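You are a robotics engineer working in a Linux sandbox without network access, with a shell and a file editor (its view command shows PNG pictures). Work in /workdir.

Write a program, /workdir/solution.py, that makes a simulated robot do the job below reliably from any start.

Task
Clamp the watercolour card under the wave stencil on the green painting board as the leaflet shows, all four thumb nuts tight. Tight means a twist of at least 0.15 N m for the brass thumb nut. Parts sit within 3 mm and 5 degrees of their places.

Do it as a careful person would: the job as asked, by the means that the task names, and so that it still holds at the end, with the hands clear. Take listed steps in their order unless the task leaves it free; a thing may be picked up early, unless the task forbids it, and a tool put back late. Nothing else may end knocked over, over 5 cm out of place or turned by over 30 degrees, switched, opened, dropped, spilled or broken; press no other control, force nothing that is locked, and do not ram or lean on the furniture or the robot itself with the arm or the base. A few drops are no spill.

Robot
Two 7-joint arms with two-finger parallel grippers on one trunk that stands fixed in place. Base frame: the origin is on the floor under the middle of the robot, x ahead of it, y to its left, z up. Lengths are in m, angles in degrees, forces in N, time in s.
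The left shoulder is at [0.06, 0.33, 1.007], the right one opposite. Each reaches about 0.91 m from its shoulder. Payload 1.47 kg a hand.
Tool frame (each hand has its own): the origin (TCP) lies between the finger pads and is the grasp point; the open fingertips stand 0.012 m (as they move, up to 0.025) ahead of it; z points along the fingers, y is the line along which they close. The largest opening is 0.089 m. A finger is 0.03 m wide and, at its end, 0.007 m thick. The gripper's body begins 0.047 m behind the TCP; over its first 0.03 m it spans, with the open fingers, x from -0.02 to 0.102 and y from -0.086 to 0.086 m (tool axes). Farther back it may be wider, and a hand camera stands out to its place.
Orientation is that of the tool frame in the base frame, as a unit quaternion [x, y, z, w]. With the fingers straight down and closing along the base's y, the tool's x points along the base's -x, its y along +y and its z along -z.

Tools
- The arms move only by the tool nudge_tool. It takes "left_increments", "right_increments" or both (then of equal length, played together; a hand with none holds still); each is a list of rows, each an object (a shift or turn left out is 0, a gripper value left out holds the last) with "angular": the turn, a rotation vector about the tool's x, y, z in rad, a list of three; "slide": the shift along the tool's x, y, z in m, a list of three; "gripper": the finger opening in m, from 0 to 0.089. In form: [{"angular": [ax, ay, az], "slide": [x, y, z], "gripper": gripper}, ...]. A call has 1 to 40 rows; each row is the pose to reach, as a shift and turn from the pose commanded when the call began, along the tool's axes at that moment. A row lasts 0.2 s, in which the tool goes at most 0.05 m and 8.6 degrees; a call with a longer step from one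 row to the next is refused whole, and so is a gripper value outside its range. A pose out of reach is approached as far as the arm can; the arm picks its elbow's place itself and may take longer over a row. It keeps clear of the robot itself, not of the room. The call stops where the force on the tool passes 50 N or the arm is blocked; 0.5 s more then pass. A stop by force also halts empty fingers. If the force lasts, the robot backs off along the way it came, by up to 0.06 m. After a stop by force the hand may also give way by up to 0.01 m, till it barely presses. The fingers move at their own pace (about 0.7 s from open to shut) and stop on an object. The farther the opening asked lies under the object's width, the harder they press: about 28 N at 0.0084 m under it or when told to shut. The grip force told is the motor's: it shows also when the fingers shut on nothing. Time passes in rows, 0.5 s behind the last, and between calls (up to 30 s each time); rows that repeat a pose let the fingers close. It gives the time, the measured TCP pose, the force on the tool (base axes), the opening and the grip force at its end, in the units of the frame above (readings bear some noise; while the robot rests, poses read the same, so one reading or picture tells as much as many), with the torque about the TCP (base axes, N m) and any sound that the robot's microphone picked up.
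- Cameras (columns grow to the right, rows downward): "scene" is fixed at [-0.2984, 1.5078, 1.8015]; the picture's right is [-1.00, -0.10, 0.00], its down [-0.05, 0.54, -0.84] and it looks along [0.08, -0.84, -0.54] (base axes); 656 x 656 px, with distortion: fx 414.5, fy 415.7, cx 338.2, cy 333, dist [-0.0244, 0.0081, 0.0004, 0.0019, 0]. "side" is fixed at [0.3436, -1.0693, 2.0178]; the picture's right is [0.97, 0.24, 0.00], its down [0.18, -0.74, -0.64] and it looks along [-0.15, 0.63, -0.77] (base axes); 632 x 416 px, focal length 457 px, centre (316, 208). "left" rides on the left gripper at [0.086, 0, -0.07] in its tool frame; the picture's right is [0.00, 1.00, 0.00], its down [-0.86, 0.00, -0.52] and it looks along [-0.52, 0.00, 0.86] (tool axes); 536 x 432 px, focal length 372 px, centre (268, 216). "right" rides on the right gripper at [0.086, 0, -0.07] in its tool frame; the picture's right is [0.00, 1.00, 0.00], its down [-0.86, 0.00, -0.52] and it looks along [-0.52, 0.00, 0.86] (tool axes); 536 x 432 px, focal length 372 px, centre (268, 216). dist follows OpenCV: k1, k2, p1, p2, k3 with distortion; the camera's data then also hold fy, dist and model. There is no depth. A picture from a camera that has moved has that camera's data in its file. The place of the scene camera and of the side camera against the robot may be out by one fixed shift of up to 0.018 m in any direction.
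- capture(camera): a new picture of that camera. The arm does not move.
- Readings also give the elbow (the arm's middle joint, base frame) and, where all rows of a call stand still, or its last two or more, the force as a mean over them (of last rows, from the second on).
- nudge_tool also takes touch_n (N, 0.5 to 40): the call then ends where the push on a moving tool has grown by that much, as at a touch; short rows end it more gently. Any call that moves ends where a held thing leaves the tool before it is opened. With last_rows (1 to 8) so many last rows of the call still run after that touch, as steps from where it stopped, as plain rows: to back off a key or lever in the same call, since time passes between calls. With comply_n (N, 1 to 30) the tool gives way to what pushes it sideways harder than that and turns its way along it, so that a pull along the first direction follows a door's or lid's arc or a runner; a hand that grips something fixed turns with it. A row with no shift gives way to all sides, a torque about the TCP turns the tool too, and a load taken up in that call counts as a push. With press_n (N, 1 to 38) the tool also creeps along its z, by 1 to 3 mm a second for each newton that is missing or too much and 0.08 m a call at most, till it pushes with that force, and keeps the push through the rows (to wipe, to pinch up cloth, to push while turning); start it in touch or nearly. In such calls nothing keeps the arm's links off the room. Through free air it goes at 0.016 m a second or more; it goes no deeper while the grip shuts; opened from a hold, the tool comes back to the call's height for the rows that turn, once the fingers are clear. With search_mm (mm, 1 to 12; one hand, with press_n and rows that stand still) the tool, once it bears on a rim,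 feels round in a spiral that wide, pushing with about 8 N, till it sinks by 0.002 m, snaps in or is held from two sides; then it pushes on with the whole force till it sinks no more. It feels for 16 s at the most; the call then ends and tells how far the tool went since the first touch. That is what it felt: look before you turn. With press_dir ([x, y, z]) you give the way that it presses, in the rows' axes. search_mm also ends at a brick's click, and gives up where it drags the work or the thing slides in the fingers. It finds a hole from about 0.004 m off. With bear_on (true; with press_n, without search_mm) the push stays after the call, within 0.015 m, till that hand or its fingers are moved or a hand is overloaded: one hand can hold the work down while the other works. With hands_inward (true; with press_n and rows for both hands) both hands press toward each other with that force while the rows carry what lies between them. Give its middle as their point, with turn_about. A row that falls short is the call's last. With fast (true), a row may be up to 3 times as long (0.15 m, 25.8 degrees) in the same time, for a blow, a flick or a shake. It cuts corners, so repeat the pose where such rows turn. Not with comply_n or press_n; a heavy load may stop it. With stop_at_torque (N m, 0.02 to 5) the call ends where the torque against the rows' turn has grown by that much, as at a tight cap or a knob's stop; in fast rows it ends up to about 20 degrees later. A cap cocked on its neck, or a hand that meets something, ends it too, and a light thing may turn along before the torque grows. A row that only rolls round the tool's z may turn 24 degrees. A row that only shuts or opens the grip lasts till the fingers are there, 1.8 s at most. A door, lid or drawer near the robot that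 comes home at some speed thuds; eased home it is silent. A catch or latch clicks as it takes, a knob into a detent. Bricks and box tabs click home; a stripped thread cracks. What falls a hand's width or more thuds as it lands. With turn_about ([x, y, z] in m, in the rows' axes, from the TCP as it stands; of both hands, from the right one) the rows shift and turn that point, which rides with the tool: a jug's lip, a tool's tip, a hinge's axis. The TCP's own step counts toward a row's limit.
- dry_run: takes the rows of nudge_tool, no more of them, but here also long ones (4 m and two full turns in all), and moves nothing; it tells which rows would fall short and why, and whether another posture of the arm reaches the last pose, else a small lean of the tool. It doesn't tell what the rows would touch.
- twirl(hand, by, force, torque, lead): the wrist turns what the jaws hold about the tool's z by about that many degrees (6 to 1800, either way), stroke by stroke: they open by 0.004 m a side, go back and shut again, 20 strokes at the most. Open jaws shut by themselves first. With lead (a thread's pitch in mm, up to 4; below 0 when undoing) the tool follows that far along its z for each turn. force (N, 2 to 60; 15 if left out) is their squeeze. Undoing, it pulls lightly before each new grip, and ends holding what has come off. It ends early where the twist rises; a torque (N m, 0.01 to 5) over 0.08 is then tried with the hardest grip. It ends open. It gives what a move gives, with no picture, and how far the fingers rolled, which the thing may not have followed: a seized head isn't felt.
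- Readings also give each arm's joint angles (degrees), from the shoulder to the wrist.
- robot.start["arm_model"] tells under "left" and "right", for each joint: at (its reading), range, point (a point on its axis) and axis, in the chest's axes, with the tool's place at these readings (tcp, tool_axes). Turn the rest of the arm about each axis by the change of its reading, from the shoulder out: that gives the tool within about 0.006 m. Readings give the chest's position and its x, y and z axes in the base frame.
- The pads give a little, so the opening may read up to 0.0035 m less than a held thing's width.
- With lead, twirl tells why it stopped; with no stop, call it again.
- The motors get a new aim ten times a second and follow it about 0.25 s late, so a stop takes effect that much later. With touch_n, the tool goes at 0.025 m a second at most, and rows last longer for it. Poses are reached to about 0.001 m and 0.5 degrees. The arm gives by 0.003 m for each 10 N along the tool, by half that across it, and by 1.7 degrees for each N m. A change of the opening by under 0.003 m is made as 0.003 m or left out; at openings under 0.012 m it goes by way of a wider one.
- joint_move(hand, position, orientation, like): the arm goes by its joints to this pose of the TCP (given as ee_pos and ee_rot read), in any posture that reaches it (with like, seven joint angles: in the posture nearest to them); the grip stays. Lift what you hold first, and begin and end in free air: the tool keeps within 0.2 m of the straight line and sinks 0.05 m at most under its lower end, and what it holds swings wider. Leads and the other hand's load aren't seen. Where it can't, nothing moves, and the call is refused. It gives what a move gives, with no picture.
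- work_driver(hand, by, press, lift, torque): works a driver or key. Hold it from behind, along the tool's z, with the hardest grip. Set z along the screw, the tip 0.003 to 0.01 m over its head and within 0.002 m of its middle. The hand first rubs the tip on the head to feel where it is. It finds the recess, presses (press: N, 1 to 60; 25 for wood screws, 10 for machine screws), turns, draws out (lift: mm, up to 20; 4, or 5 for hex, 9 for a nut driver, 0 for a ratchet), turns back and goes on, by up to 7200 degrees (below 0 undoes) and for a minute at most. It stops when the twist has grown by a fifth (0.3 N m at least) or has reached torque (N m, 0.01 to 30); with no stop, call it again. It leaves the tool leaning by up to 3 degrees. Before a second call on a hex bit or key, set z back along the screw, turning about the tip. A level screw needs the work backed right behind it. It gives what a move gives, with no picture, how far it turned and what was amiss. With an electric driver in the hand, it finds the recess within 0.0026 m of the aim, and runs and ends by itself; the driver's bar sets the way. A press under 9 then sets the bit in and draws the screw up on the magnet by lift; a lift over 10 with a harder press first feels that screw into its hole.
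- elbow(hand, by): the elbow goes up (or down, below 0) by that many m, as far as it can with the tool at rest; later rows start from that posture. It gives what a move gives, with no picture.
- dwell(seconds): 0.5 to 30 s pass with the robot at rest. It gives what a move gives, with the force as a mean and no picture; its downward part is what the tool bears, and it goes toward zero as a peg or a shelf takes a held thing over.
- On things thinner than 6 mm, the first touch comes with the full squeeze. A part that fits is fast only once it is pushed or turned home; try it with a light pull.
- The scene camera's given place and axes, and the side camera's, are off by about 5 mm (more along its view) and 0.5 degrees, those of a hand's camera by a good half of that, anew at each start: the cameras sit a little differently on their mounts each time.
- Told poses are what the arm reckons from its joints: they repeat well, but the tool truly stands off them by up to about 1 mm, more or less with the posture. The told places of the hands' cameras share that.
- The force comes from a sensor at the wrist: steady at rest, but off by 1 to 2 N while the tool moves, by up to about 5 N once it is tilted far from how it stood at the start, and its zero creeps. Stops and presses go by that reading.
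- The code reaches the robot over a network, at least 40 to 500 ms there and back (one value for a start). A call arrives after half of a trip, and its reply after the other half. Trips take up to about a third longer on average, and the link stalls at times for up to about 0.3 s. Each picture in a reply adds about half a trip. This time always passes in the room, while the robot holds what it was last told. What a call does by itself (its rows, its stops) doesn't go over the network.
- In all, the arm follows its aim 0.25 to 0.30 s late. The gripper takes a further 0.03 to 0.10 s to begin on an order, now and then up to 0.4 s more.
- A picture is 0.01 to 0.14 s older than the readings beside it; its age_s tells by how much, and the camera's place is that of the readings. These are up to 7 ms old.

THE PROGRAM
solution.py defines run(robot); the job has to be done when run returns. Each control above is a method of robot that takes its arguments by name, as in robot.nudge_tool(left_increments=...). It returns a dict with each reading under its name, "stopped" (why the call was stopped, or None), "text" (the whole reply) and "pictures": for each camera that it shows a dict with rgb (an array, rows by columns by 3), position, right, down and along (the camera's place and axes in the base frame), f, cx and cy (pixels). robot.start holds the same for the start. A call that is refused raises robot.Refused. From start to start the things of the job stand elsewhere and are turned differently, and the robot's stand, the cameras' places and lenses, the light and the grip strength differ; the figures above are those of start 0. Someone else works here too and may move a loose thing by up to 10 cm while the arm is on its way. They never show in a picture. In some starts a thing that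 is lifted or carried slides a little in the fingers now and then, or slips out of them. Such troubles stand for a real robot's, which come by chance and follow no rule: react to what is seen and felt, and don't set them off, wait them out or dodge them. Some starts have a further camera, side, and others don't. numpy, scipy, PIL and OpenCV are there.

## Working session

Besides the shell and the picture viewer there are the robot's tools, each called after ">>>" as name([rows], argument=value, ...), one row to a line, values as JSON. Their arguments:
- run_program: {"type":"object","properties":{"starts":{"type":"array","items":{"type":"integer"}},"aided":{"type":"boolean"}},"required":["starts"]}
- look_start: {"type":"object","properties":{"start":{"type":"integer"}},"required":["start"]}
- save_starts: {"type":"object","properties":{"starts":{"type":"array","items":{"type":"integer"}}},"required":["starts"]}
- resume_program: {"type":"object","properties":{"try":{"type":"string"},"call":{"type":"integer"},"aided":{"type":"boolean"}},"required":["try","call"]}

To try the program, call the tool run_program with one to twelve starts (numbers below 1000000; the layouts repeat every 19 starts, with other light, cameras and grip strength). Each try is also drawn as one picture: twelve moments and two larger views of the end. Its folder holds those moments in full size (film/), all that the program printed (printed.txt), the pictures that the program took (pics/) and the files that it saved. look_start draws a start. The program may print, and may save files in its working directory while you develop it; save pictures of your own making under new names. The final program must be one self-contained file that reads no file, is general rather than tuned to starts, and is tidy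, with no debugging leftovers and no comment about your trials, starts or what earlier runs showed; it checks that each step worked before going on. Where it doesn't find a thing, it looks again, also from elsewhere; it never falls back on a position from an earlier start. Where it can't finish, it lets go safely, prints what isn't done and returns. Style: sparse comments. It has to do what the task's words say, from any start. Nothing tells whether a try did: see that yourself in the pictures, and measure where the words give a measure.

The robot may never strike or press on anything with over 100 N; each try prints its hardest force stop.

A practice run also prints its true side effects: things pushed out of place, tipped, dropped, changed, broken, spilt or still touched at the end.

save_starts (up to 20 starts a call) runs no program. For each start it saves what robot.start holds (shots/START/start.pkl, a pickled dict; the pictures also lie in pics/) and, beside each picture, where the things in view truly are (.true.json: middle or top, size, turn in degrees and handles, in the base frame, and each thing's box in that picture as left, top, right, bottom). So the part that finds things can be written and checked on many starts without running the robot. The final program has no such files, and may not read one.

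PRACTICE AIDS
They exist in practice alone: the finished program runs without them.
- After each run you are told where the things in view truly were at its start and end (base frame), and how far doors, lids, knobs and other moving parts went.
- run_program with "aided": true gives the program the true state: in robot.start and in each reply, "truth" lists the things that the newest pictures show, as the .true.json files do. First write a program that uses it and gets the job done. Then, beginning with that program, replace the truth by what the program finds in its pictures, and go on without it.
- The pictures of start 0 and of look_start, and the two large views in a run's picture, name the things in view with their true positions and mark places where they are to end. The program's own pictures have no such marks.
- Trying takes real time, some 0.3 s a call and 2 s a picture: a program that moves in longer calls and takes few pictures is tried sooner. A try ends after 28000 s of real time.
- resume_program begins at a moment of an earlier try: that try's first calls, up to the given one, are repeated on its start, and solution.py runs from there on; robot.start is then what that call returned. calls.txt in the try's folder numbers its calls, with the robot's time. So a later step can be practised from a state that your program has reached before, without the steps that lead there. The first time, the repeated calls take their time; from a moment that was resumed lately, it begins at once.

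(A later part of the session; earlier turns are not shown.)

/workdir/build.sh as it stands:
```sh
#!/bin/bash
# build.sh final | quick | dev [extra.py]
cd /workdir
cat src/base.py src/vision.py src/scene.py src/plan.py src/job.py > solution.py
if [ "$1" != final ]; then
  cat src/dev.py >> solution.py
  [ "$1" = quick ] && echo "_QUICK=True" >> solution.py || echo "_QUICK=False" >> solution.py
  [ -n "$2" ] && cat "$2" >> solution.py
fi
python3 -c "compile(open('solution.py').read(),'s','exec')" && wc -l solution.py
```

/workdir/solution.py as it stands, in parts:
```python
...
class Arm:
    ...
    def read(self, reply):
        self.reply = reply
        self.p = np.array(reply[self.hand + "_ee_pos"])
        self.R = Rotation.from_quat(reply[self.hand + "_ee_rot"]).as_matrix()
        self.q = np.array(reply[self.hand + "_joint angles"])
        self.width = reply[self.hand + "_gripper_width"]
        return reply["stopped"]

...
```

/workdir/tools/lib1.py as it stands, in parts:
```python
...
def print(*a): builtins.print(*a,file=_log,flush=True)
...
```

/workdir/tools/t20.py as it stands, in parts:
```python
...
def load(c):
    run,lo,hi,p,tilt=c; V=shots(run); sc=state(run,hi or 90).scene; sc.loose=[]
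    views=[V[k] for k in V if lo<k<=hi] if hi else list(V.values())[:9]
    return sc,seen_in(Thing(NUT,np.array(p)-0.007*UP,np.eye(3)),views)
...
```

>>> run_program(starts=[138,103,110,126], aided=true)

```text
start 138: the program ran to its end; ended at 44 s after 24 calls; force stops 0; side effects: none; picture: runs/043_start138/film.png
truly, at the start (base frame, m): green painting board middle [0.703, -0.055, 0.759], turned -98.0 degrees; stiff watercolour card middle [0.763, 0.167, 0.806], turned 177.0 degrees; wave stencil middle [0.641, 0.173, 0.767], turned -93.0 degrees; clamp bar middle [0.607, -0.21, 0.75], turned 71.0 degrees; clamp bar middle [0.536, -0.339, 0.745], turned -174.0 degrees; brass thumb nut middle [0.588, -0.43, 0.747], turned -87.0 degrees; brass thumb nut middle [0.635, -0.292, 0.755], turned -11.0 degrees; brass thumb nut middle [0.654, -0.431, 0.747], turned 50.0 degrees; brass thumb nut middle [0.741, -0.247, 0.755], turned 44.0 degrees; clamp board middle [0.65, -0.315, 0.744], turned -90.0 degrees; large blue pan middle [0.747, -0.532, 0.748], turned -88.0 degrees; large red pan middle [0.747, -0.592, 0.748], turned -94.0 degrees; large pink pan middle [0.82, -0.532, 0.748], turned -84.0 degrees; large black pan middle [0.82, -0.592, 0.748], turned -87.0 degrees; large green pan middle [0.747, -0.652, 0.748], turned -84.0 degrees
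truly, at the end (base frame, m): green painting board middle [0.703, -0.055, 0.759], turned -98.0 degrees; stiff watercolour card middle [0.763, 0.167, 0.806], turned 177.0 degrees; wave stencil middle [0.641, 0.173, 0.767], turned -93.0 degrees; clamp bar middle [0.607, -0.21, 0.75], turned 71.0 degrees; clamp bar middle [0.536, -0.339, 0.745], turned -174.0 degrees; brass thumb nut middle [0.588, -0.43, 0.747], turned -87.0 degrees; brass thumb nut middle [0.635, -0.292, 0.755], turned -11.0 degrees; brass thumb nut middle [0.654, -0.431, 0.747], turned 50.0 degrees; brass thumb nut middle [0.741, -0.247, 0.755], turned 44.0 degrees

start 103: the program ran to its end; ended at 39 s after 25 calls; force stops 0; side effects: none; picture: runs/043_start103/film.png
truly, at the start (base frame, m): green painting board middle [0.512, 0.056, 0.759], turned 177.0 degrees; stiff watercolour card middle [0.694, 0.275, 0.806], turned 180.0 degrees; wave stencil middle [0.572, 0.275, 0.767], turned -90.0 degrees; clamp bar middle [0.6, -0.149, 0.753], turned -90.0 degrees; clamp bar middle [0.666, -0.248, 0.753], turned 180.0 degrees; brass thumb nut middle [0.483, -0.16, 0.747], turned -97.0 degrees; brass thumb nut middle [0.602, -0.314, 0.749], turned -15.0 degrees; brass thumb nut middle [0.505, -0.333, 0.747], turned 179.0 degrees; brass thumb nut middle [0.781, -0.236, 0.747], turned 2.0 degrees; clamp board middle [0.6, -0.215, 0.744], turned -90.0 degrees; large blue pan middle [0.697, -0.432, 0.748], turned -88.0 degrees; large red pan middle [0.697, -0.492, 0.748], turned -94.0 degrees; large pink pan middle [0.77, -0.432, 0.748], turned -84.0 degrees; stencil rest middle [0.6, 0.275, 0.754], turned -90.0 degrees; large black pan middle [0.77, -0.492, 0.748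], turned -87.0 degrees; large green pan middle [0.697, -0.552, 0.748], turned -84.0 degrees
truly, at the end (base frame, m): green painting board middle [0.512, 0.056, 0.759], turned 177.0 degrees; stiff watercolour card middle [0.694, 0.275, 0.806], turned 180.0 degrees; wave stencil middle [0.572, 0.275, 0.767], turned -90.0 degrees; clamp bar middle [0.6, -0.149, 0.753], turned -90.0 degrees; clamp bar middle [0.666, -0.248, 0.753], turned 180.0 degrees; brass thumb nut middle [0.602, -0.314, 0.749], turned -15.0 degrees; brass thumb nut middle [0.781, -0.236, 0.747], turned 2.0 degrees; large red pan middle [0.697, -0.492, 0.748], turned -94.0 degrees; large green pan middle [0.697, -0.552, 0.748], turned -84.0 degrees

start 110: the program ran to its end; ended at 43 s after 26 calls; force stops 0; side effects: none; picture: runs/043_start110/film.png
truly, at the start (base frame, m): green painting board middle [0.652, 0.026, 0.759], turned -85.0 degrees; stiff watercolour card middle [0.703, 0.251, 0.806], turned 173.0 degrees; wave stencil middle [0.582, 0.266, 0.767], turned -97.0 degrees; clamp bar middle [0.641, -0.33, 0.745], turned 93.0 degrees; clamp bar middle [0.494, -0.166, 0.751], turned 151.0 degrees; brass thumb nut middle [0.624, -0.268, 0.755], turned 74.0 degrees; brass thumb nut middle [0.665, -0.192, 0.755], turned 127.0 degrees; brass thumb nut middle [0.613, -0.119, 0.752], turned 1.0 degrees; brass thumb nut middle [0.739, -0.164, 0.747], turned -138.0 degrees; clamp board middle [0.6, -0.215, 0.744], turned -90.0 degrees; large blue pan middle [0.697, -0.432, 0.748], turned -88.0 degrees; large red pan middle [0.697, -0.492, 0.748], turned -94.0 degrees; large pink pan middle [0.77, -0.432, 0.748], turned -84.0 degrees; stencil rest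 middle [0.61, 0.263, 0.754], turned -97.0 degrees; large green pan middle [0.697, -0.552, 0.748], turned -84.0 degrees; large black pan middle [0.77, -0.492, 0.748], turned -87.0 degrees
truly, at the end (base frame, m): green painting board middle [0.652, 0.026, 0.759], turned -85.0 degrees; stiff watercolour card middle [0.703, 0.251, 0.806], turned 173.0 degrees; wave stencil middle [0.582, 0.266, 0.767], turned -97.0 degrees; clamp bar middle [0.641, -0.33, 0.745], turned 93.0 degrees; clamp bar middle [0.494, -0.166, 0.751], turned 151.0 degrees; brass thumb nut middle [0.624, -0.268, 0.755], turned 74.0 degrees; brass thumb nut middle [0.665, -0.192, 0.755], turned 127.0 degrees; brass thumb nut middle [0.613, -0.119, 0.752], turned 1.0 degrees; brass thumb nut middle [0.739, -0.164, 0.747], turned -138.0 degrees; large red pan middle [0.697, -0.492, 0.748], turned -94.0 degrees; large green pan middle [0.697, -0.552, 0.748], turned -84.0 degrees

start 126: the program ran to its end; ended at 48 s after 26 calls; force stops 0; side effects: none; picture: runs/043_start126/film.png
truly, at the start (base frame, m): green painting board middle [0.642, 0.032, 0.759], turned -84.0 degrees; stiff watercolour card middle [0.711, 0.255, 0.806], turned 175.0 degrees; wave stencil middle [0.59, 0.266, 0.767], turned -95.0 degrees; clamp bar middle [0.481, -0.135, 0.751], turned 99.0 degrees; clamp bar middle [0.652, -0.118, 0.751], turned 105.0 degrees; brass thumb nut middle [0.634, -0.225, 0.755], turned -177.0 degrees; brass thumb nut middle [0.623, -0.295, 0.755], turned -101.0 degrees; brass thumb nut middle [0.514, -0.333, 0.747], turned 22.0 degrees; brass thumb nut middle [0.75, -0.24, 0.747], turned 55.0 degrees; clamp board middle [0.6, -0.215, 0.744], turned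 -90.0 degrees; stencil rest middle [0.618, 0.263, 0.754], turned -95.0 degrees; large blue pan middle [0.697, -0.432, 0.748], turned -88.0 degrees; large red pan middle [0.697, -0.492, 0.748], turned -94.0 degrees; large pink pan middle [0.77, -0.432, 0.748], turned -84.0 degrees; large green pan middle [0.697, -0.552, 0.748], turned -84.0 degrees; large black pan middle [0.77, -0.492, 0.748], turned -87.0 degrees
truly, at the end (base frame, m): green painting board middle [0.642, 0.032, 0.759], turned -84.0 degrees; stiff watercolour card middle [0.711, 0.255, 0.806], turned 175.0 degrees; wave stencil middle [0.59, 0.266, 0.767], turned -95.0 degrees; clamp bar middle [0.481, -0.135, 0.751], turned 99.0 degrees; clamp bar middle [0.652, -0.118, 0.751], turned 105.0 degrees; brass thumb nut middle [0.634, -0.225, 0.755], turned -177.0 degrees; brass thumb nut middle [0.623, -0.295, 0.755], turned -101.0 degrees; brass thumb nut middle [0.514, -0.333, 0.747], turned 22.0 degrees; brass thumb nut middle [0.75, -0.24, 0.747], turned 55.0 degrees; large red pan middle [0.697, -0.492, 0.748], turned -94.0 degrees; large green pan middle [0.697, -0.552, 0.748], turned -84.0 degrees
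```

```bash
cd /workdir && for d in runs/043_*; do echo == $d; grep -v "^      <" $d/log.txt | cut -c1-200 | head -20; done
```

```text
== runs/043_start103
right [ 113.4  -39.8  -87.7  101.2  -40.1   82.8 -147.6]
left [  32.    -6.3   -2.6  115.    -0.3   71.2 -150.5]
16#8  = swing right [ 438.4 -303.8 1080.1] R(y-176 t0) F[-0.1 -0.1  0. ] w88.8 J3 -0 J7 -0  [  3.9 -19.2  -0.1 117.7   0.2  81.5  -0.3]
right [ 32.8  11.1   7.3  97.8 -27.4  49.6  53.6]
left [ -7.1 -20.1 -15.9 117.6  -5.6  81.7 -21.5]
33#23 > finish ()
end 38.6 cpu 0.267335172
== runs/043_start110
right [ 108.6  -45.1  -84.5  105.   -45.3   83.3 -146.8]
left [  39.6  -13.2  -13.7  122.3   -3.3   70.6 -152.7]
18#9  = swing right [ 439.9 -324.2 1080.2] R(y-179 t0) F[ 0.   0.2 -0.2] w88.9 J3 -0 J7 -0  [  1.  -19.   -0.2 117.5   0.   81.6  -0.2]
right [ 31.7  11.    8.5  97.9 -27.5  49.5  53.5]
left [ -2.6 -20.3 -19.5 117.3  -7.   82.1 -20. ]
36#24 > finish ()
end 42.7 cpu 0.27173282600000004
== runs/043_start126
right [ -83.2   34.7  103.8  110.2  -34.1   80.9 -150.5]
left [  39.2  -12.3  -13.6  125.6   -3.2   66.4 -152.8]
19#9  = swing right [ 639.3 -302.5 1080.6] R(y-177 t0) F[ 0.3 -0.1  0. ] w88.9 J3 1 J7 -0  [ 2.1 22.1  0.7 69.4  0.  88.3 -0.1]
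right [ 29.1  11.5  11.5  97.  -28.3  50.8  54.2]
left [ -2.9 -20.3 -19.3 117.5  -6.8  81.9 -20. ]
41#24 > finish ()
end 47.9 cpu 0.29769939
== runs/043_start138
right [ 105.   -35.8  -86.8  104.2  -36.4   80.3 -153.9]
left [  40.2   -7.5    1.1  105.2    0.2   82.3 -138.7]
16#7  = swing right [ 439.3 -334.1 1079.8] R(y179 t0) F[0.1 0.1 0. ] w88.9 J3 -1 J7 0  [  0.1 -19.2  -0.6 117.8  -0.2  81.4   0.2]
right [ 31.5  11.1   8.8  97.7 -28.2  49.8  54.2]
left [ -3.9 -20.8 -18.4 118.   -6.6  81.4 -20.4]
37#22 > finish ()
end 43.8 cpu 0.28845402899999995
```

>>> save_starts(starts=[5000,5001,5002,5003,5004,5005,5006,5007,5008,5009,5010,5011,5012,5013,5014,5015,5016,5017,5018,5019])

```text
shots/5000: start.pkl, pics/000_scene.true.json, pics/000_right.true.json, pics/000_left.true.json, pics/000_side.true.json
shots/5001: start.pkl, pics/000_scene.true.json, pics/000_right.true.json, pics/000_left.true.json, pics/000_side.true.json
shots/5002: start.pkl, pics/000_scene.true.json, pics/000_right.true.json, pics/000_left.true.json, pics/000_side.true.json
shots/5003: start.pkl, pics/000_scene.true.json, pics/000_right.true.json, pics/000_left.true.json, pics/000_side.true.json
shots/5004: start.pkl, pics/000_scene.true.json, pics/000_right.true.json, pics/000_left.true.json, pics/000_side.true.json
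shots/5005: start.pkl, pics/000_scene.true.json, pics/000_right.true.json, pics/000_left.true.json, pics/000_side.true.json
shots/5006: start.pkl, pics/000_scene.true.json, pics/000_right.true.json, pics/000_left.true.json, pics/000_side.true.json
shots/5007: start.pkl, pics/000_scene.true.json, pics/000_right.true.json, pics/000_left.true.json, pics/000_side.true.json
shots/5008: start.pkl, pics/000_scene.true.json, pics/000_right.true.json, pics/000_left.true.json, pics/000_side.true.json
shots/5009: start.pkl, pics/000_scene.true.json, pics/000_right.true.json, pics/000_left.true.json, pics/000_side.true.json
shots/5010: start.pkl, pics/000_scene.true.json, pics/000_right.true.json, pics/000_left.true.json, pics/000_side.true.json
shots/5011: start.pkl, pics/000_scene.true.json, pics/000_right.true.json, pics/000_left.true.json, pics/000_side.true.json
shots/5012: start.pkl, pics/000_scene.true.json, pics/000_right.true.json, pics/000_left.true.json, pics/000_side.true.json
shots/5013: start.pkl, pics/000_scene.true.json, pics/000_right.true.json, pics/000_left.true.json, pics/000_side.true.json
shots/5014: start.pkl, pics/000_scene.true.json, pics/000_right.true.json, pics/000_left.true.json, pics/000_side.true.json
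shots/5015: start.pkl, pics/000_scene.true.json, pics/000_right.true.json, pics/000_left.true.json, pics/000_side.true.json
shots/5016: start.pkl, pics/000_scene.true.json, pics/000_right.true.json, pics/000_left.true.json, pics/000_side.true.json
shots/5017: start.pkl, pics/000_scene.true.json, pics/000_right.true.json, pics/000_left.true.json, pics/000_side.true.json
shots/5018: start.pkl, pics/000_scene.true.json, pics/000_right.true.json, pics/000_left.true.json, pics/000_side.true.json
shots/5019: start.pkl, pics/000_scene.true.json, pics/000_right.true.json, pics/000_left.true.json, pics/000_side.true.json
```

>>> save_starts(starts=[912340,812341,712342,612343,512344,412345,312346,212347,112348,92349,82350,72351,62352,52353,42354,32355,22356,12357,999358,888359])

```text
shots/912340: start.pkl, pics/000_scene.true.json, pics/000_right.true.json, pics/000_left.true.json, pics/000_side.true.json
shots/812341: start.pkl, pics/000_scene.true.json, pics/000_right.true.json, pics/000_left.true.json, pics/000_side.true.json
shots/712342: start.pkl, pics/000_scene.true.json, pics/000_right.true.json, pics/000_left.true.json, pics/000_side.true.json
shots/612343: start.pkl, pics/000_scene.true.json, pics/000_right.true.json, pics/000_left.true.json, pics/000_side.true.json
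shots/512344: start.pkl, pics/000_scene.true.json, pics/000_right.true.json, pics/000_left.true.json, pics/000_side.true.json
shots/412345: start.pkl, pics/000_scene.true.json, pics/000_right.true.json, pics/000_left.true.json, pics/000_side.true.json
shots/312346: start.pkl, pics/000_scene.true.json, pics/000_right.true.json, pics/000_left.true.json, pics/000_side.true.json
shots/212347: start.pkl, pics/000_scene.true.json, pics/000_right.true.json, pics/000_left.true.json, pics/000_side.true.json
shots/112348: start.pkl, pics/000_scene.true.json, pics/000_right.true.json, pics/000_left.true.json, pics/000_side.true.json
shots/92349: start.pkl, pics/000_scene.true.json, pics/000_right.true.json, pics/000_left.true.json, pics/000_side.true.json
shots/82350: start.pkl, pics/000_scene.true.json, pics/000_right.true.json, pics/000_left.true.json, pics/000_side.true.json
shots/72351: start.pkl, pics/000_scene.true.json, pics/000_right.true.json, pics/000_left.true.json, pics/000_side.true.json
shots/62352: start.pkl, pics/000_scene.true.json, pics/000_right.true.json, pics/000_left.true.json, pics/000_side.true.json
shots/52353: start.pkl, pics/000_scene.true.json, pics/000_right.true.json, pics/000_left.true.json, pics/000_side.true.json
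shots/42354: start.pkl, pics/000_scene.true.json, pics/000_right.true.json, pics/000_left.true.json, pics/000_side.true.json
shots/32355: start.pkl, pics/000_scene.true.json, pics/000_right.true.json, pics/000_left.true.json, pics/000_side.true.json
shots/22356: start.pkl, pics/000_scene.true.json, pics/000_right.true.json, pics/000_left.true.json, pics/000_side.true.json
shots/12357: start.pkl, pics/000_scene.true.json, pics/000_right.true.json, pics/000_left.true.json, pics/000_side.true.json
shots/999358: start.pkl, pics/000_scene.true.json, pics/000_right.true.json, pics/000_left.true.json, pics/000_side.true.json
shots/888359: start.pkl, pics/000_scene.true.json, pics/000_right.true.json, pics/000_left.true.json, pics/000_side.true.json
```

```bash
cd /workdir && python3 - <<'E'
import pickle,glob,numpy as np
np.set_printoptions(suppress=True,linewidth=200,precision=2)
for f in sorted(glob.glob('shots/????*/start.pkl'),key=lambda f:int(f.split('/')[1])):
    s=pickle.load(open(f,'rb'))
    print(f.split('/')[1],np.array(s['right_ee_pos']),np.array(s['right_joint angles']).round().astype(int),np.array(s['left_ee_pos']),np.array(s['left_joint angles']).round().astype(int))
E
```

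```text
5000 [ 0.41 -0.21  1.03] [  80  -34  -48  125  -25   80 -138] [0.5  0.18 0.99] [  16   -2    3  116    0   66 -161]
5001 [ 0.37 -0.14  1.09] [  59  -24  -21  119   -8   84 -140] [0.43 0.18 1.03] [  39  -16  -15  123   -4   73 -154]
5002 [ 0.39 -0.25  1.05] [  74  -42  -43  127  -27   87 -139] [0.46 0.07 1.04] [  29   -1    4  105    0   76 -147]
5003 [ 0.43 -0.16  1.03] [  83  -22  -50  119  -17   76 -141] [0.43 0.16 1.03] [  40  -14  -14  120   -4   74 -153]
5004 [ 0.3  -0.65  1.05] [-24 -17 -25 119  -7  76 134] [0.38 0.11 1.08] [  61  -20  -21  117   -7   81 -138]
5005 [ 0.46 -0.23  0.98] [  77  -21  -57  125  -19   68 -151] [0.37 0.12 1.08] [  61  -21  -22  118   -8   82 -138]
5006 [ 0.42 -0.26  1.04] [  87  -48  -53  124  -37   90 -134] [0.43 0.18 1.06] [  39  -16  -14  118   -4   78 -154]
5007 [ 0.42 -0.18  1.06] [  83  -28  -48  118  -21   82 -139] [0.43 0.18 1.03] [  39  -16  -14  122   -4   74 -154]
5008 [ 0.54 -0.23  0.98] [ -64   30   90  108  -32   74 -144] [0.42 0.19 1.08] [  38  -18  -14  116   -4   82 -155]
5009 [ 0.4  -0.23  1.03] [  78  -38  -46  127  -26   82 -138] [0.43 0.17 1.03] [  39  -16  -14  122   -4   74 -154]
5010 [ 0.45 -0.36  0.98] [  71  -42  -61  128  -37   78 -153] [0.5  0.09 1.  ] [   6    5   24  106   -2   69 -149]
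5011 [ 0.4  -0.23  1.06] [  76  -38  -44  124  -26   86 -139] [0.43 0.16 1.03] [  40  -14  -14  121   -4   72 -153]
5012 [ 0.44 -0.25  1.  ] [  87  -42  -58  127  -35   81 -137] [0.44 0.16 1.06] [  40  -13  -13  114   -3   78 -152]
5013 [ 0.39 -0.25  1.08] [  76  -41  -42  123  -26   90 -139] [0.43 0.16 1.04] [  40  -14  -14  119   -4   74 -153]
5014 [ 0.42 -0.2   1.06] [  81  -31  -47  120  -22   83 -139] [0.43 0.16 1.07] [  40  -14  -14  115   -3   79 -153]
5015 [ 0.55 -0.31  1.02] [ 105  -30  -86  105  -31   79 -154] [0.44 0.13 1.03] [  47  -10  -18  117   -3   73 -150]
5016 [ 0.48 -0.27  1.02] [  97  -43  -67  116  -40   85 -139] [0.53 0.19 0.98] [ 122  -30  -91  108  -32   74 -140]
5017 [ 0.48 -0.46  0.99] [-59  -8  40 120   6  66 158] [0.46 0.02 1.04] [  26    6   12   98   -1   76 -141]
5018 [ 0.45 -0.33  1.06] [-68 -34  51 118  26  86 156] [0.53 0.09 1.01] [   5   10   25   99   -4   72 -150]
5019 [ 0.49 -0.26  1.02] [  99  -41  -70  114  -38   84 -140] [0.44 0.16 0.99] [  40  -12  -14  125   -3   66 -153]
12357 [ 0.3  -0.65  1.  ] [-26 -16 -24 126  -7  68 133] [0.44 0.14 1.04] [  45  -10  -17  116   -3   74 -150]
22356 [ 0.41 -0.22  1.08] [  78  -36  -44  119  -24   88 -139] [0.44 0.16 1.05] [  40  -13  -14  116   -3   77 -152]
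32355 [ 0.57 -0.34  1.03] [ 111  -41  -86   96  -41   88 -152] [0.43 0.16 1.  ] [  39  -13  -14  125   -3   68 -153]
42354 [ 0.43 -0.18  1.03] [  82  -26  -50  122  -20   77 -140] [0.41 0.22 1.09] [  52  -26  -27  118  -12   85 -151]
52353 [ 0.42 -0.2   1.07] [  81  -31  -46  118  -22   85 -139] [0.38 0.07 1.07] [  40  -12   -1  114    0   79 -141]
62352 [ 0.41 -0.27  1.09] [  80  -44  -46  118  -30   95 -140] [0.45 0.09 1.03] [  29   -3    3  110    0   74 -149]
72351 [ 0.43 -0.28  1.06] [  87  -46  -54  119  -36   92 -138] [0.38 0.07 1.09] [  40  -13   -1  111    0   82 -141]
82350 [ 0.42 -0.19  1.03] [  81  -29  -49  124  -22   77 -139] [0.43 0.16 0.99] [  39  -12  -14  126   -3   66 -153]
92349 [ 0.43 -0.26  1.09] [  94  -47  -53  114  -36   97 -134] [0.45 0.12 1.02] [  32   -6   -3  116    0   71 -151]
112348 [ 0.42 -0.29  1.05] [  62  -34  -43  125  -23   82 -152] [0.39 0.06 1.05] [  33  -11    5  114    1   77 -142]
212347 [ 0.44 -0.16  1.06] [  86  -22  -51  115  -18   80 -140] [0.35 0.6  1.08] [-53 -15   8 115   2  80 135]
312346 [ 0.42 -0.26  1.08] [  87  -46  -50  118  -34   95 -136] [0.38 0.1  1.09] [  43  -17   -6  114   -2   82 -143]
412345 [ 0.43 -0.32  1.03] [  64  -35  -49  125  -26   80 -154] [0.52 0.09 0.99] [   4    9   25  103   -4   69 -149]
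512344 [ 0.42 -0.19  1.06] [  82  -30  -48  119  -22   83 -139] [0.43 0.18 1.02] [  39  -16  -15  125   -4   71 -154]
612343 [ 0.43 -0.17  1.02] [  82  -24  -50  122  -19   75 -140] [0.42 0.2  1.02] [  38  -20  -16  127   -6   72 -155]
712342 [ 0.56 -0.32  1.03] [ 109  -37  -86  100  -37   84 -152] [0.45 0.09 1.02] [  29   -3    3  111    0   72 -148]
812341 [ 0.42 -0.19  1.06] [  82  -30  -48  120  -22   82 -139] [0.42 0.2  1.02] [  38  -19  -16  127   -5   72 -155]
888359 [ 0.39 -0.25  1.07] [  74  -42  -42  125  -27   89 -139] [0.43 0.16 1.03] [  40  -13  -14  120   -3   73 -153]
912340 [ 0.34 -0.61  1.01] [-42 -15  -3 125  -1  70 135] [0.37 0.12 1.08] [  61  -21  -22  118   -8   82 -138]
999358 [ 0.41 -0.22  1.07] [  78  -34  -45  120  -23   86 -139] [0.42 0.2  1.03] [  38  -20  -16  125   -6   74 -155]
```

```bash
cd /workdir && ./build.sh final && awk 'length>120' solution.py | wc -l && python3 - <<'E'
import ast,re,collections
s=open('/workdir/solution.py').read(); t=ast.parse(s)
names=collections.Counter(re.findall(r'[A-Za-z_]\w*',s))
defs=[n.name for n in ast.walk(t) if isinstance(n,(ast.FunctionDef,ast.ClassDef))]
defs+=[x.id for n in t.body if isinstance(n,ast.Assign) for tg in n.targets for x in ast.walk(tg) if isinstance(x,ast.Name)]
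defs+=[(a.asname or a.name) for n in t.body if isinstance(n,(ast.Import,ast.ImportFrom)) for a in n.names]
print('unused:',[d for d in defs if names[d]<2])
for f in ast.walk(t):
    if isinstance(f,ast.FunctionDef):
        st={x.id for x in ast.walk(f) if isinstance(x,ast.Name) and isinstance(x.ctx,ast.Store)}|{a.arg for a in f.args.args}
        ld={x.id for x in ast.walk(f) if isinstance(x,ast.Name) and isinstance(x.ctx,ast.Load)}
        u=st-ld-{'_','self'}
        if u: print(f.name,u)
E
```

```text
1820 solution.py
0
unused: ['run']
```

>>> run_program(starts=[144,145,146,147,148,149,150,151,152,153,154,155])

```text
start 144: the program ran to its end; ended at 1447 s after 400 calls; force stops 0; side effects: none; picture: runs/046_start144/film.png
truly, at the start (base frame, m): green painting board middle [0.647, 0.122, 0.759], turned 90.0 degrees; stiff watercolour card middle [0.687, 0.366, 0.806], turned -172.0 degrees; wave stencil middle [0.566, 0.349, 0.767], turned -82.0 degrees; clamp bar middle [0.481, -0.119, 0.745], turned 174.0 degrees; clamp bar middle [0.631, -0.09, 0.753], turned -63.0 degrees; brass thumb nut middle [0.563, -0.229, 0.747], turned -25.0 degrees; brass thumb nut middle [0.658, -0.234, 0.747], turned 99.0 degrees; brass thumb nut middle [0.566, -0.171, 0.755], turned 118.0 degrees; brass thumb nut middle [0.746, -0.059, 0.747], turned -21.0 degrees; clamp board middle [0.609, -0.117, 0.744], turned -90.0 degrees; stencil rest middle [0.594, 0.353, 0.754], turned -82.0 degrees; large blue pan middle [0.697, -0.332, 0.748], turned -88.0 degrees
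truly, at the end (base frame, m): green painting board middle [0.649, 0.119, 0.759], turned 89.0 degrees; stiff watercolour card middle [0.649, 0.119, 0.757], turned -91.0 degrees; wave stencil middle [0.65, 0.119, 0.769], turned -90.0 degrees; clamp bar middle [0.649, 0.052, 0.765], turned 89.0 degrees; clamp bar middle [0.651, 0.188, 0.765], turned -91.0 degrees; brass thumb nut middle [0.597, 0.052, 0.777], turned 55.0 degrees; brass thumb nut middle [0.702, 0.187, 0.777], turned -178.0 degrees; brass thumb nut middle [0.701, 0.051, 0.777], turned 151.0 degrees; brass thumb nut middle [0.598, 0.188, 0.777], turned 87.0 degrees; stencil rest middle [0.594, 0.353, 0.754], turned -82.0 degrees; large green pan middle [0.697, -0.452, 0.748], turned -84.0 degrees

start 145: the program ran to its end; ended at 1413 s after 379 calls; force stops 0; side effects: none; picture: runs/046_start145/film.png
truly, at the start (base frame, m): green painting board middle [0.642, 0.032, 0.759], turned -84.0 degrees; stiff watercolour card middle [0.711, 0.255, 0.806], turned 175.0 degrees; wave stencil middle [0.59, 0.266, 0.767], turned -95.0 degrees; clamp bar middle [0.481, -0.135, 0.751], turned 99.0 degrees; clamp bar middle [0.652, -0.118, 0.751], turned 105.0 degrees; brass thumb nut middle [0.634, -0.225, 0.755], turned -177.0 degrees; brass thumb nut middle [0.623, -0.295, 0.755], turned -101.0 degrees; brass thumb nut middle [0.514, -0.333, 0.747], turned 22.0 degrees; brass thumb nut middle [0.75, -0.24, 0.747], turned 55.0 degrees; stencil rest middle [0.618, 0.263, 0.754], turned -95.0 degrees; clamp board middle [0.6, -0.215, 0.744], turned -90.0 degrees
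truly, at the end (base frame, m): green painting board middle [0.64, 0.031, 0.759], turned -86.0 degrees; stiff watercolour card middle [0.64, 0.031, 0.757], turned -86.0 degrees; wave stencil middle [0.641, 0.03, 0.769], turned -86.0 degrees; clamp bar middle [0.644, -0.038, 0.765], turned 94.0 degrees; clamp bar middle [0.636, 0.098, 0.765], turned 94.0 degrees; brass thumb nut middle [0.686, 0.103, 0.777], turned -71.0 degrees; brass thumb nut middle [0.593, -0.041, 0.777], turned -91.0 degrees; brass thumb nut middle [0.697, -0.033, 0.777], turned 80.0 degrees; brass thumb nut middle [0.583, 0.095, 0.777], turned -138.0 degrees; large red pan middle [0.697, -0.492, 0.748], turned -94.0 degrees; large green pan middle [0.697, -0.552, 0.748], turned -84.0 degrees

start 146: the program ran to its end; ended at 1279 s after 351 calls; force stops 0; side effects: none; picture: runs/046_start146/film.png
truly, at the start (base frame, m): green painting board middle [0.531, -0.005, 0.759], turned -76.0 degrees; stiff watercolour card middle [0.694, 0.225, 0.806], turned -180.0 degrees; wave stencil middle [0.572, 0.225, 0.767], turned -90.0 degrees; clamp bar middle [0.592, -0.177, 0.753], turned -61.0 degrees; clamp bar middle [0.481, -0.252, 0.751], turned 84.0 degrees; brass thumb nut middle [0.641, -0.333, 0.755], turned 69.0 degrees; brass thumb nut middle [0.558, -0.375, 0.747], turned 169.0 degrees; brass thumb nut middle [0.633, -0.384, 0.747], turned -121.0 degrees; brass thumb nut middle [0.714, -0.301, 0.747], turned 102.0 degrees; clamp board middle [0.6, -0.265, 0.744], turned -90.0 degrees; stencil rest middle [0.6, 0.225, 0.754], turned -90.0 degrees
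truly, at the end (base frame, m): green painting board middle [0.531, -0.006, 0.759], turned -75.0 degrees; stiff watercolour card middle [0.532, -0.006, 0.757], turned -75.0 degrees; wave stencil middle [0.532, -0.006, 0.769], turned -75.0 degrees; clamp bar middle [0.514, 0.061, 0.765], turned -75.0 degrees; clamp bar middle [0.549, -0.072, 0.765], turned 105.0 degrees; brass thumb nut middle [0.498, -0.085, 0.777], turned 88.0 degrees; brass thumb nut middle [0.599, -0.058, 0.777], turned -134.0 degrees; brass thumb nut middle [0.564, 0.073, 0.777], turned -59.0 degrees; brass thumb nut middle [0.464, 0.047, 0.777], turned -81.0 degrees; large blue pan middle [0.697, -0.482, 0.748], turned -88.0 degrees; large red pan middle [0.697, -0.542, 0.748], turned -94.0 degrees

start 147: the program ran to its end; ended at 1486 s after 436 calls; force stops 0; side effects: none; picture: runs/046_start147/film.png
truly, at the start (base frame, m): green painting board middle [0.654, 0.038, 0.759], turned -96.0 degrees; stiff watercolour card middle [0.701, 0.276, 0.806], turned -179.0 degrees; wave stencil middle [0.579, 0.275, 0.767], turned -89.0 degrees; clamp bar middle [0.595, -0.177, 0.753], turned -93.0 degrees; clamp bar middle [0.501, -0.283, 0.753], turned -159.0 degrees; brass thumb nut middle [0.594, -0.328, 0.755], turned 126.0 degrees; brass thumb nut middle [0.59, -0.109, 0.747], turned 0.0 degrees; brass thumb nut middle [0.621, -0.276, 0.755], turned 60.0 degrees; brass thumb nut middle [0.691, -0.276, 0.751], turned 2.0 degrees; clamp board middle [0.591, -0.243, 0.744], turned -93.0 degrees; stencil rest middle [0.607, 0.275, 0.754], turned -89.0 degrees; large blue pan middle [0.697, -0.432, 0.748], turned -88.0 degrees; large red pan middle [0.697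, -0.492, 0.748], turned -94.0 degrees; large pink pan middle [0.77, -0.432, 0.748], turned -84.0 degrees; large black pan middle [0.77, -0.492, 0.748], turned -87.0 degrees; large green pan middle [0.697, -0.552, 0.748], turned -84.0 degrees
truly, at the end (base frame, m): green painting board middle [0.656, 0.037, 0.759], turned -96.0 degrees; stiff watercolour card middle [0.657, 0.037, 0.757], turned -96.0 degrees; wave stencil middle [0.656, 0.038, 0.769], turned -97.0 degrees; clamp bar middle [0.664, 0.104, 0.765], turned -97.0 degrees; clamp bar middle [0.65, -0.031, 0.765], turned -96.0 degrees; brass thumb nut middle [0.7, -0.036, 0.777], turned -75.0 degrees; brass thumb nut middle [0.716, 0.099, 0.777], turned 111.0 degrees; brass thumb nut middle [0.597, -0.024, 0.777], turned 78.0 degrees; brass thumb nut middle [0.612, 0.111, 0.777], turned 152.0 degrees; large red pan middle [0.697, -0.492, 0.748], turned -94.0 degrees; large green pan middle [0.697, -0.552, 0.748], turned -84.0 degrees

start 148: the program ran to its end; ended at 1430 s after 412 calls; force stops 0; side effects: none; picture: runs/046_start148/film.png
truly, at the start (base frame, m): green painting board middle [0.652, 0.026, 0.759], turned -85.0 degrees; stiff watercolour card middle [0.703, 0.252, 0.806], turned 173.0 degrees; wave stencil middle [0.582, 0.267, 0.767], turned -97.0 degrees; clamp bar middle [0.641, -0.33, 0.745], turned 93.0 degrees; clamp bar middle [0.494, -0.166, 0.751], turned 151.0 degrees; brass thumb nut middle [0.624, -0.268, 0.755], turned 74.0 degrees; brass thumb nut middle [0.665, -0.192, 0.755], turned 128.0 degrees; brass thumb nut middle [0.613, -0.119, 0.752], turned 1.0 degrees; brass thumb nut middle [0.739, -0.163, 0.747], turned -138.0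 degrees; stencil rest middle [0.61, 0.263, 0.754], turned -97.0 degrees
truly, at the end (base frame, m): green painting board middle [0.64, 0.018, 0.759], turned -84.0 degrees; stiff watercolour card middle [0.641, 0.018, 0.757], turned -84.0 degrees; wave stencil middle [0.64, 0.017, 0.769], turned -84.0 degrees; clamp bar middle [0.634, 0.086, 0.765], turned 96.0 degrees; clamp bar middle [0.648, -0.05, 0.765], turned -84.0 degrees; brass thumb nut middle [0.699, -0.044, 0.777], turned 95.0 degrees; brass thumb nut middle [0.596, -0.055, 0.777], turned 154.0 degrees; brass thumb nut middle [0.582, 0.081, 0.777], turned 56.0 degrees; brass thumb nut middle [0.685, 0.091, 0.777], turned -24.0 degrees; large red pan middle [0.697, -0.492, 0.748], turned -94.0 degrees; large green pan middle [0.697, -0.552, 0.748], turned -84.0 degrees

start 149: the program ran to its end; ended at 1590 s after 530 calls; force stops 0; side effects: none; picture: runs/046_start149/film.png
truly, at the start (base frame, m): green painting board middle [0.539, 0.029, 0.759], turned 5.0 degrees; stiff watercolour card middle [0.706, 0.261, 0.806], turned -180.0 degrees; wave stencil middle [0.584, 0.261, 0.767], turned -90.0 degrees; clamp bar middle [0.55, -0.209, 0.753], turned 2.0 degrees; clamp bar middle [0.668, -0.212, 0.753], turned -97.0 degrees; brass thumb nut middle [0.483, -0.17, 0.747], turned 131.0 degrees; brass thumb nut middle [0.616, -0.28, 0.755], turned 58.0 degrees; brass thumb nut middle [0.487, -0.234, 0.747], turned -100.0 degrees; brass thumb nut middle [0.706, -0.095, 0.747], turned 17.0 degrees; clamp board middle [0.614, -0.223, 0.744], turned -88.0 degrees; large blue pan middle [0.697, -0.432, 0.748], turned -88.0 degrees; large pink pan middle [0.77, -0.432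, 0.748], turned -84.0 degrees; large red pan middle [0.697, -0.492, 0.748], turned -94.0 degrees; large black pan middle [0.77, -0.492, 0.748], turned -87.0 degrees; large green pan middle [0.697, -0.552, 0.748], turned -84.0 degrees; large yellow pan middle [0.77, -0.552, 0.748], turned -97.0 degrees
truly, at the end (base frame, m): green painting board middle [0.538, 0.027, 0.759], turned 4.0 degrees; stiff watercolour card middle [0.538, 0.027, 0.757], turned 4.0 degrees; wave stencil middle [0.539, 0.027, 0.769], turned 4.0 degrees; clamp bar middle [0.606, 0.031, 0.765], turned 5.0 degrees; clamp bar middle [0.47, 0.023, 0.765], turned -176.0 degrees; brass thumb nut middle [0.602, 0.084, 0.777], turned 19.0 degrees; brass thumb nut middle [0.467, 0.074, 0.777], turned 100.0 degrees; brass thumb nut middle [0.474, -0.029, 0.777], turned 60.0 degrees; brass thumb nut middle [0.61, -0.02, 0.777], turned 51.0 degrees; large red pan middle [0.697, -0.492, 0.748], turned -94.0 degrees; large green pan middle [0.697, -0.552, 0.748], turned -84.0 degrees

start 150: the program ran to its end; ended at 1546 s after 504 calls; force stops 0; side effects: none; picture: runs/046_start150/film.png
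truly, at the start (base frame, m): green painting board middle [0.662, 0.095, 0.759], turned 95.0 degrees; stiff watercolour card middle [0.717, 0.314, 0.806], turned -178.0 degrees; wave stencil middle [0.595, 0.311, 0.767], turned -88.0 degrees; clamp bar middle [0.538, -0.08, 0.749], turned -84.0 degrees; clamp bar middle [0.67, -0.263, 0.753], turned -84.0 degrees; brass thumb nut middle [0.553, -0.154, 0.755], turned -31.0 degrees; brass thumb nut middle [0.664, -0.202, 0.755], turned -159.0 degrees; brass thumb nut middle [0.486, -0.156, 0.747], turned -83.0 degrees; brass thumb nut middle [0.761, -0.198, 0.747], turned 98.0 degrees; clamp board middle [0.618, -0.178, 0.744], turned -90.0 degrees; stencil rest middle [0.623, 0.312, 0.754], turned -88.0 degrees
truly, at the end (base frame, m): green painting board middle [0.644, 0.11, 0.759], turned 94.0 degrees; stiff watercolour card middle [0.644, 0.109, 0.757], turned -86.0 degrees; wave stencil middle [0.644, 0.111, 0.769], turned -86.0 degrees; clamp bar middle [0.64, 0.178, 0.765], turned -86.0 degrees; clamp bar middle [0.649, 0.042, 0.765], turned -86.0 degrees; brass thumb nut middle [0.598, 0.038, 0.777], turned 124.0 degrees; brass thumb nut middle [0.691, 0.181, 0.777], turned 11.0 degrees; brass thumb nut middle [0.701, 0.046, 0.777], turned -60.0 degrees; brass thumb nut middle [0.588, 0.174, 0.777], turned -146.0 degrees; large green pan middle [0.697, -0.502, 0.748], turned -84.0 degrees; large red pan middle [0.697, -0.442, 0.748], turned -94.0 degrees

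start 151: the program ran to its end; ended at 1582 s after 445 calls; force stops 0; side effects: none; picture: runs/046_start151/film.png
truly, at the start (base frame, m): green painting board middle [0.647, -0.022, 0.759], turned -94.0 degrees; stiff watercolour card middle [0.688, 0.204, 0.806], turned 168.0 degrees; wave stencil middle [0.569, 0.229, 0.767], turned -102.0 degrees; clamp bar middle [0.552, -0.15, 0.745], turned 90.0 degrees; clamp bar middle [0.512, -0.325, 0.753], turned 94.0 degrees; brass thumb nut middle [0.627, -0.365, 0.751], turned 21.0 degrees; brass thumb nut middle [0.593, -0.213, 0.755], turned 155.0 degrees; brass thumb nut middle [0.502, -0.195, 0.755], turned -178.0 degrees; brass thumb nut middle [0.755, -0.366, 0.747], turned 148.0 degrees; clamp board middle [0.595, -0.267, 0.744], turned -90.0 degrees; stencil rest middle [0.596, 0.223, 0.754], turned -102.0 degrees; large blue pan middle [0.697, -0.482, 0.748], turned -88.0 degrees
truly, at the end (base frame, m): green painting board middle [0.649, -0.021, 0.759], turned -93.0 degrees; stiff watercolour card middle [0.649, -0.022, 0.757], turned -93.0 degrees; wave stencil middle [0.649, -0.021, 0.769], turned -93.0 degrees; clamp bar middle [0.653, 0.047, 0.765], turned 87.0 degrees; clamp bar middle [0.645, -0.089, 0.765], turned 87.0 degrees; brass thumb nut middle [0.601, 0.05, 0.777], turned -91.0 degrees; brass thumb nut middle [0.593, -0.086, 0.777], turned 174.0 degrees; brass thumb nut middle [0.697, -0.092, 0.777], turned -168.0 degrees; brass thumb nut middle [0.705, 0.044, 0.777], turned -129.0 degrees; large blue pan middle [0.697, -0.482, 0.748], turned -88.0 degrees; large red pan middle [0.697, -0.542, 0.748], turned -94.0 degrees

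start 152: the program ran to its end; ended at 1397 s after 397 calls; force stops 0; side effects: none; picture: runs/046_start152/film.png
truly, at the start (base frame, m): green painting board middle [0.647, 0.035, 0.759], turned -91.0 degrees; stiff watercolour card middle [0.689, 0.255, 0.806], turned 173.0 degrees; wave stencil middle [0.568, 0.27, 0.767], turned -97.0 degrees; clamp bar middle [0.535, -0.102, 0.745], turned -79.0 degrees; clamp bar middle [0.591, -0.182, 0.753], turned -96.0 degrees; brass thumb nut middle [0.595, -0.322, 0.755], turned -127.0 degrees; brass thumb nut middle [0.502, -0.26, 0.751], turned 144.0 degrees; brass thumb nut middle [0.65, -0.331, 0.755], turned 99.0 degrees; brass thumb nut middle [0.709, -0.264, 0.751], turned -112.0 degrees; clamp board middle [0.608, -0.25, 0.744], turned -101.0 degrees; stencil rest middle [0.596, 0.267, 0.754], turned -97.0 degrees; large blue pan middle [0.697, -0.432, 0.748], turned -88.0 degrees; large red pan middle [0.697, -0.492, 0.748], turned -94.0 degrees; large pink pan middle [0.77, -0.432, 0.748], turned -84.0 degrees; large green pan middle [0.697, -0.552, 0.748], turned -84.0 degrees
truly, at the end (base frame, m): green painting board middle [0.647, 0.035, 0.759], turned -91.0 degrees; stiff watercolour card middle [0.647, 0.034, 0.757], turned -91.0 degrees; wave stencil middle [0.646, 0.034, 0.769], turned -91.0 degrees; clamp bar middle [0.645, -0.033, 0.765], turned -91.0 degrees; clamp bar middle [0.649, 0.102, 0.765], turned -91.0 degrees; brass thumb nut middle [0.698, -0.034, 0.777], turned -101.0 degrees; brass thumb nut middle [0.596, 0.104, 0.777], turned 152.0 degrees; brass thumb nut middle [0.594, -0.032, 0.777], turned 120.0 degrees; brass thumb nut middle [0.7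, 0.102, 0.777], turned 2.0 degrees; large red pan middle [0.697, -0.492, 0.748], turned -94.0 degrees

start 153: the program ran to its end; ended at 1384 s after 376 calls; force stops 0; side effects: none; picture: runs/046_start153/film.png
truly, at the start (base frame, m): green painting board middle [0.62, -0.065, 0.759], turned 9.0 degrees; stiff watercolour card middle [0.711, 0.17, 0.806], turned -178.0 degrees; wave stencil middle [0.589, 0.167, 0.767], turned -88.0 degrees; clamp bar middle [0.561, -0.259, 0.753], turned -85.0 degrees; clamp bar middle [0.621, -0.304, 0.753], turned -88.0 degrees; brass thumb nut middle [0.486, -0.312, 0.747], turned 2.0 degrees; brass thumb nut middle [0.522, -0.375, 0.751], turned 157.0 degrees; brass thumb nut middle [0.577, -0.376, 0.755], turned 140.0 degrees; brass thumb nut middle [0.773, -0.376, 0.747], turned -58.0 degrees; stencil rest middle [0.617, 0.168, 0.754], turned -88.0 degrees; clamp board middle [0.622, -0.318, 0.744], turned -88.0 degrees; large blue pan middle [0.697, -0.532, 0.748], turned -88.0 degrees; large red pan middle [0.697, -0.592, 0.748], turned -94.0 degrees; large pink pan middle [0.77, -0.532, 0.748], turned -84.0 degrees; large green pan middle [0.697, -0.652, 0.748], turned -84.0 degrees; large black pan middle [0.77, -0.592, 0.748], turned -87.0 degrees
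truly, at the end (base frame, m): green painting board middle [0.62, -0.066, 0.759], turned 9.0 degrees; stiff watercolour card middle [0.62, -0.066, 0.757], turned 9.0 degrees; wave stencil middle [0.621, -0.066, 0.769], turned 9.0 degrees; clamp bar middle [0.553, -0.077, 0.765], turned -171.0 degrees; clamp bar middle [0.688, -0.055, 0.765], turned -171.0 degrees; brass thumb nut middle [0.561, -0.128, 0.777], turned 40.0 degrees; brass thumb nut middle [0.679, -0.005, 0.777], turned 156.0 degrees; brass thumb nut middle [0.545, -0.026, 0.777], turned -177.0 degrees; brass thumb nut middle [0.696, -0.107, 0.777], turned -36.0 degrees; clamp board middle [0.622, -0.318, 0.744], turned -88.0 degrees; large blue pan middle [0.697, -0.532, 0.748], turned -88.0 degrees

start 154: the program ran to its end; ended at 1470 s after 437 calls; force stops 0; side effects: none; picture: runs/046_start154/film.png
truly, at the start (base frame, m): green painting board middle [0.544, -0.026, 0.759], turned -52.0 degrees; stiff watercolour card middle [0.694, 0.225, 0.806], turned -180.0 degrees; wave stencil middle [0.572, 0.225, 0.767], turned -90.0 degrees; clamp bar middle [0.6, -0.199, 0.753], turned -90.0 degrees; clamp bar middle [0.634, -0.245, 0.753], turned 81.0 degrees; brass thumb nut middle [0.668, -0.38, 0.747], turned -89.0 degrees; brass thumb nut middle [0.509, -0.279, 0.755], turned -146.0 degrees; brass thumb nut middle [0.511, -0.364, 0.749], turned -72.0 degrees; brass thumb nut middle [0.827, -0.263, 0.747], turned -34.0 degrees; clamp board middle [0.6, -0.265, 0.744], turned -90.0 degrees; large blue pan middle [0.697, -0.482, 0.748], turned -88.0 degrees; stencil rest middle [0.6, 0.225, 0.754], turned -90.0 degrees; large red pan middle [0.697, -0.542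, 0.748], turned -94.0 degrees; large pink pan middle [0.77, -0.482, 0.748], turned -84.0 degrees; large black pan middle [0.77, -0.542, 0.748], turned -87.0 degrees; large green pan middle [0.697, -0.602, 0.748], turned -84.0 degrees
truly, at the end (base frame, m): green painting board middle [0.545, -0.03, 0.759], turned -51.0 degrees; stiff watercolour card middle [0.545, -0.03, 0.757], turned -51.0 degrees; wave stencil middle [0.546, -0.03, 0.769], turned -51.0 degrees; clamp bar middle [0.503, 0.022, 0.765], turned 129.0 degrees; clamp bar middle [0.589, -0.083, 0.765], turned 129.0 degrees; brass thumb nut middle [0.548, -0.116, 0.777], turned -36.0 degrees; brass thumb nut middle [0.628, -0.05, 0.777], turned -147.0 degrees; brass thumb nut middle [0.543, 0.055, 0.777], turned -25.0 degrees; brass thumb nut middle [0.462, -0.01, 0.777], turned 139.0 degrees; large blue pan middle [0.697, -0.482, 0.748], turned -88.0 degrees; large red pan middle [0.697, -0.542, 0.748], turned -94.0 degrees

start 155: the program ran to its end; ended at 1589 s after 505 calls; force stops 0; side effects: none; picture: runs/046_start155/film.png
truly, at the start (base frame, m): green painting board middle [0.674, 0.096, 0.759], turned -10.0 degrees; stiff watercolour card middle [0.744, 0.325, 0.806], turned -180.0 degrees; wave stencil middle [0.622, 0.325, 0.767], turned -90.0 degrees; clamp bar middle [0.679, -0.125, 0.753], turned -102.0 degrees; clamp bar middle [0.668, -0.176, 0.753], turned -102.0 degrees; brass thumb nut middle [0.712, -0.272, 0.755], turned -59.0 degrees; brass thumb nut middle [0.534, -0.268, 0.747], turned 12.0 degrees; brass thumb nut middle [0.564, -0.166, 0.749], turned 147.0 degrees; brass thumb nut middle [0.73, -0.056, 0.747], turned 74.0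 degrees; stencil rest middle [0.65, 0.325, 0.754], turned -90.0 degrees
truly, at the end (base frame, m): green painting board middle [0.64, 0.106, 0.759], turned -9.0 degrees; stiff watercolour card middle [0.641, 0.107, 0.757], turned -9.0 degrees; wave stencil middle [0.639, 0.108, 0.769], turned -9.0 degrees; clamp bar middle [0.573, 0.117, 0.765], turned -9.0 degrees; clamp bar middle [0.707, 0.095, 0.765], turned 171.0 degrees; brass thumb nut middle [0.699, 0.044, 0.777], turned 31.0 degrees; brass thumb nut middle [0.715, 0.147, 0.777], turned 135.0 degrees; brass thumb nut middle [0.581, 0.169, 0.777], turned -105.0 degrees; brass thumb nut middle [0.565, 0.066, 0.777], turned -133.0 degrees
```

```bash
cd /workdir; for d in runs/046_*; do echo "$d printed:$(wc -c < $d/printed.txt) twirls:$(grep -c twirl $d/calls.txt) captures:$(grep -c capture $d/calls.txt) jm:$(grep -c joint_move $d/calls.txt) same:$(cmp -s $d/solution.py solution.py && echo y)"; done; ls runs/046_start149 runs/046_start149/film; ls runs/046_start149/pics | head -5; ls runs/046_start149/pics | wc -l; cat runs/046_start149/pics/$(ls runs/046_start149/pics | grep json | head -1)
```

```text
runs/046_start144 printed:0 twirls:16 captures:57 jm:0 same:y
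runs/046_start145 printed:0 twirls:13 captures:54 jm:0 same:y
runs/046_start146 printed:0 twirls:15 captures:51 jm:0 same:y
runs/046_start147 printed:0 twirls:16 captures:67 jm:1 same:y
runs/046_start148 printed:0 twirls:16 captures:58 jm:0 same:y
runs/046_start149 printed:0 twirls:14 captures:81 jm:0 same:y
runs/046_start150 printed:0 twirls:15 captures:73 jm:0 same:y
runs/046_start151 printed:0 twirls:16 captures:66 jm:0 same:y
runs/046_start152 printed:0 twirls:16 captures:57 jm:0 same:y
runs/046_start153 printed:0 twirls:14 captures:53 jm:0 same:y
runs/046_start154 printed:0 twirls:14 captures:66 jm:1 same:y
runs/046_start155 printed:0 twirls:16 captures:72 jm:0 same:y
runs/046_start149:
calls.txt
film
film.png
pics
printed.txt
solution.py

runs/046_start149/film:
00_0s.png
01_33s.png
02_77s.png
03_114s.png
04_199s.png
05_297s.png
06_469s.png
07_648s.png
08_960s.png
09_1162s.png
10_1376s.png
11_1590s.png
000_left.json
000_left.png
000_right.json
000_right.png
000_scene.json
170
{"position": [0.2798, 0.1381, 1.1594], "right": [0.0009, 1.0, -0.0008], "down": [0.8557, -0.0004, 0.5175], "along": [0.5175, -0.0011, -0.8557], "f": 372.1, "cx": 268.0, "cy": 216.0, "age_s": 0.033}
```

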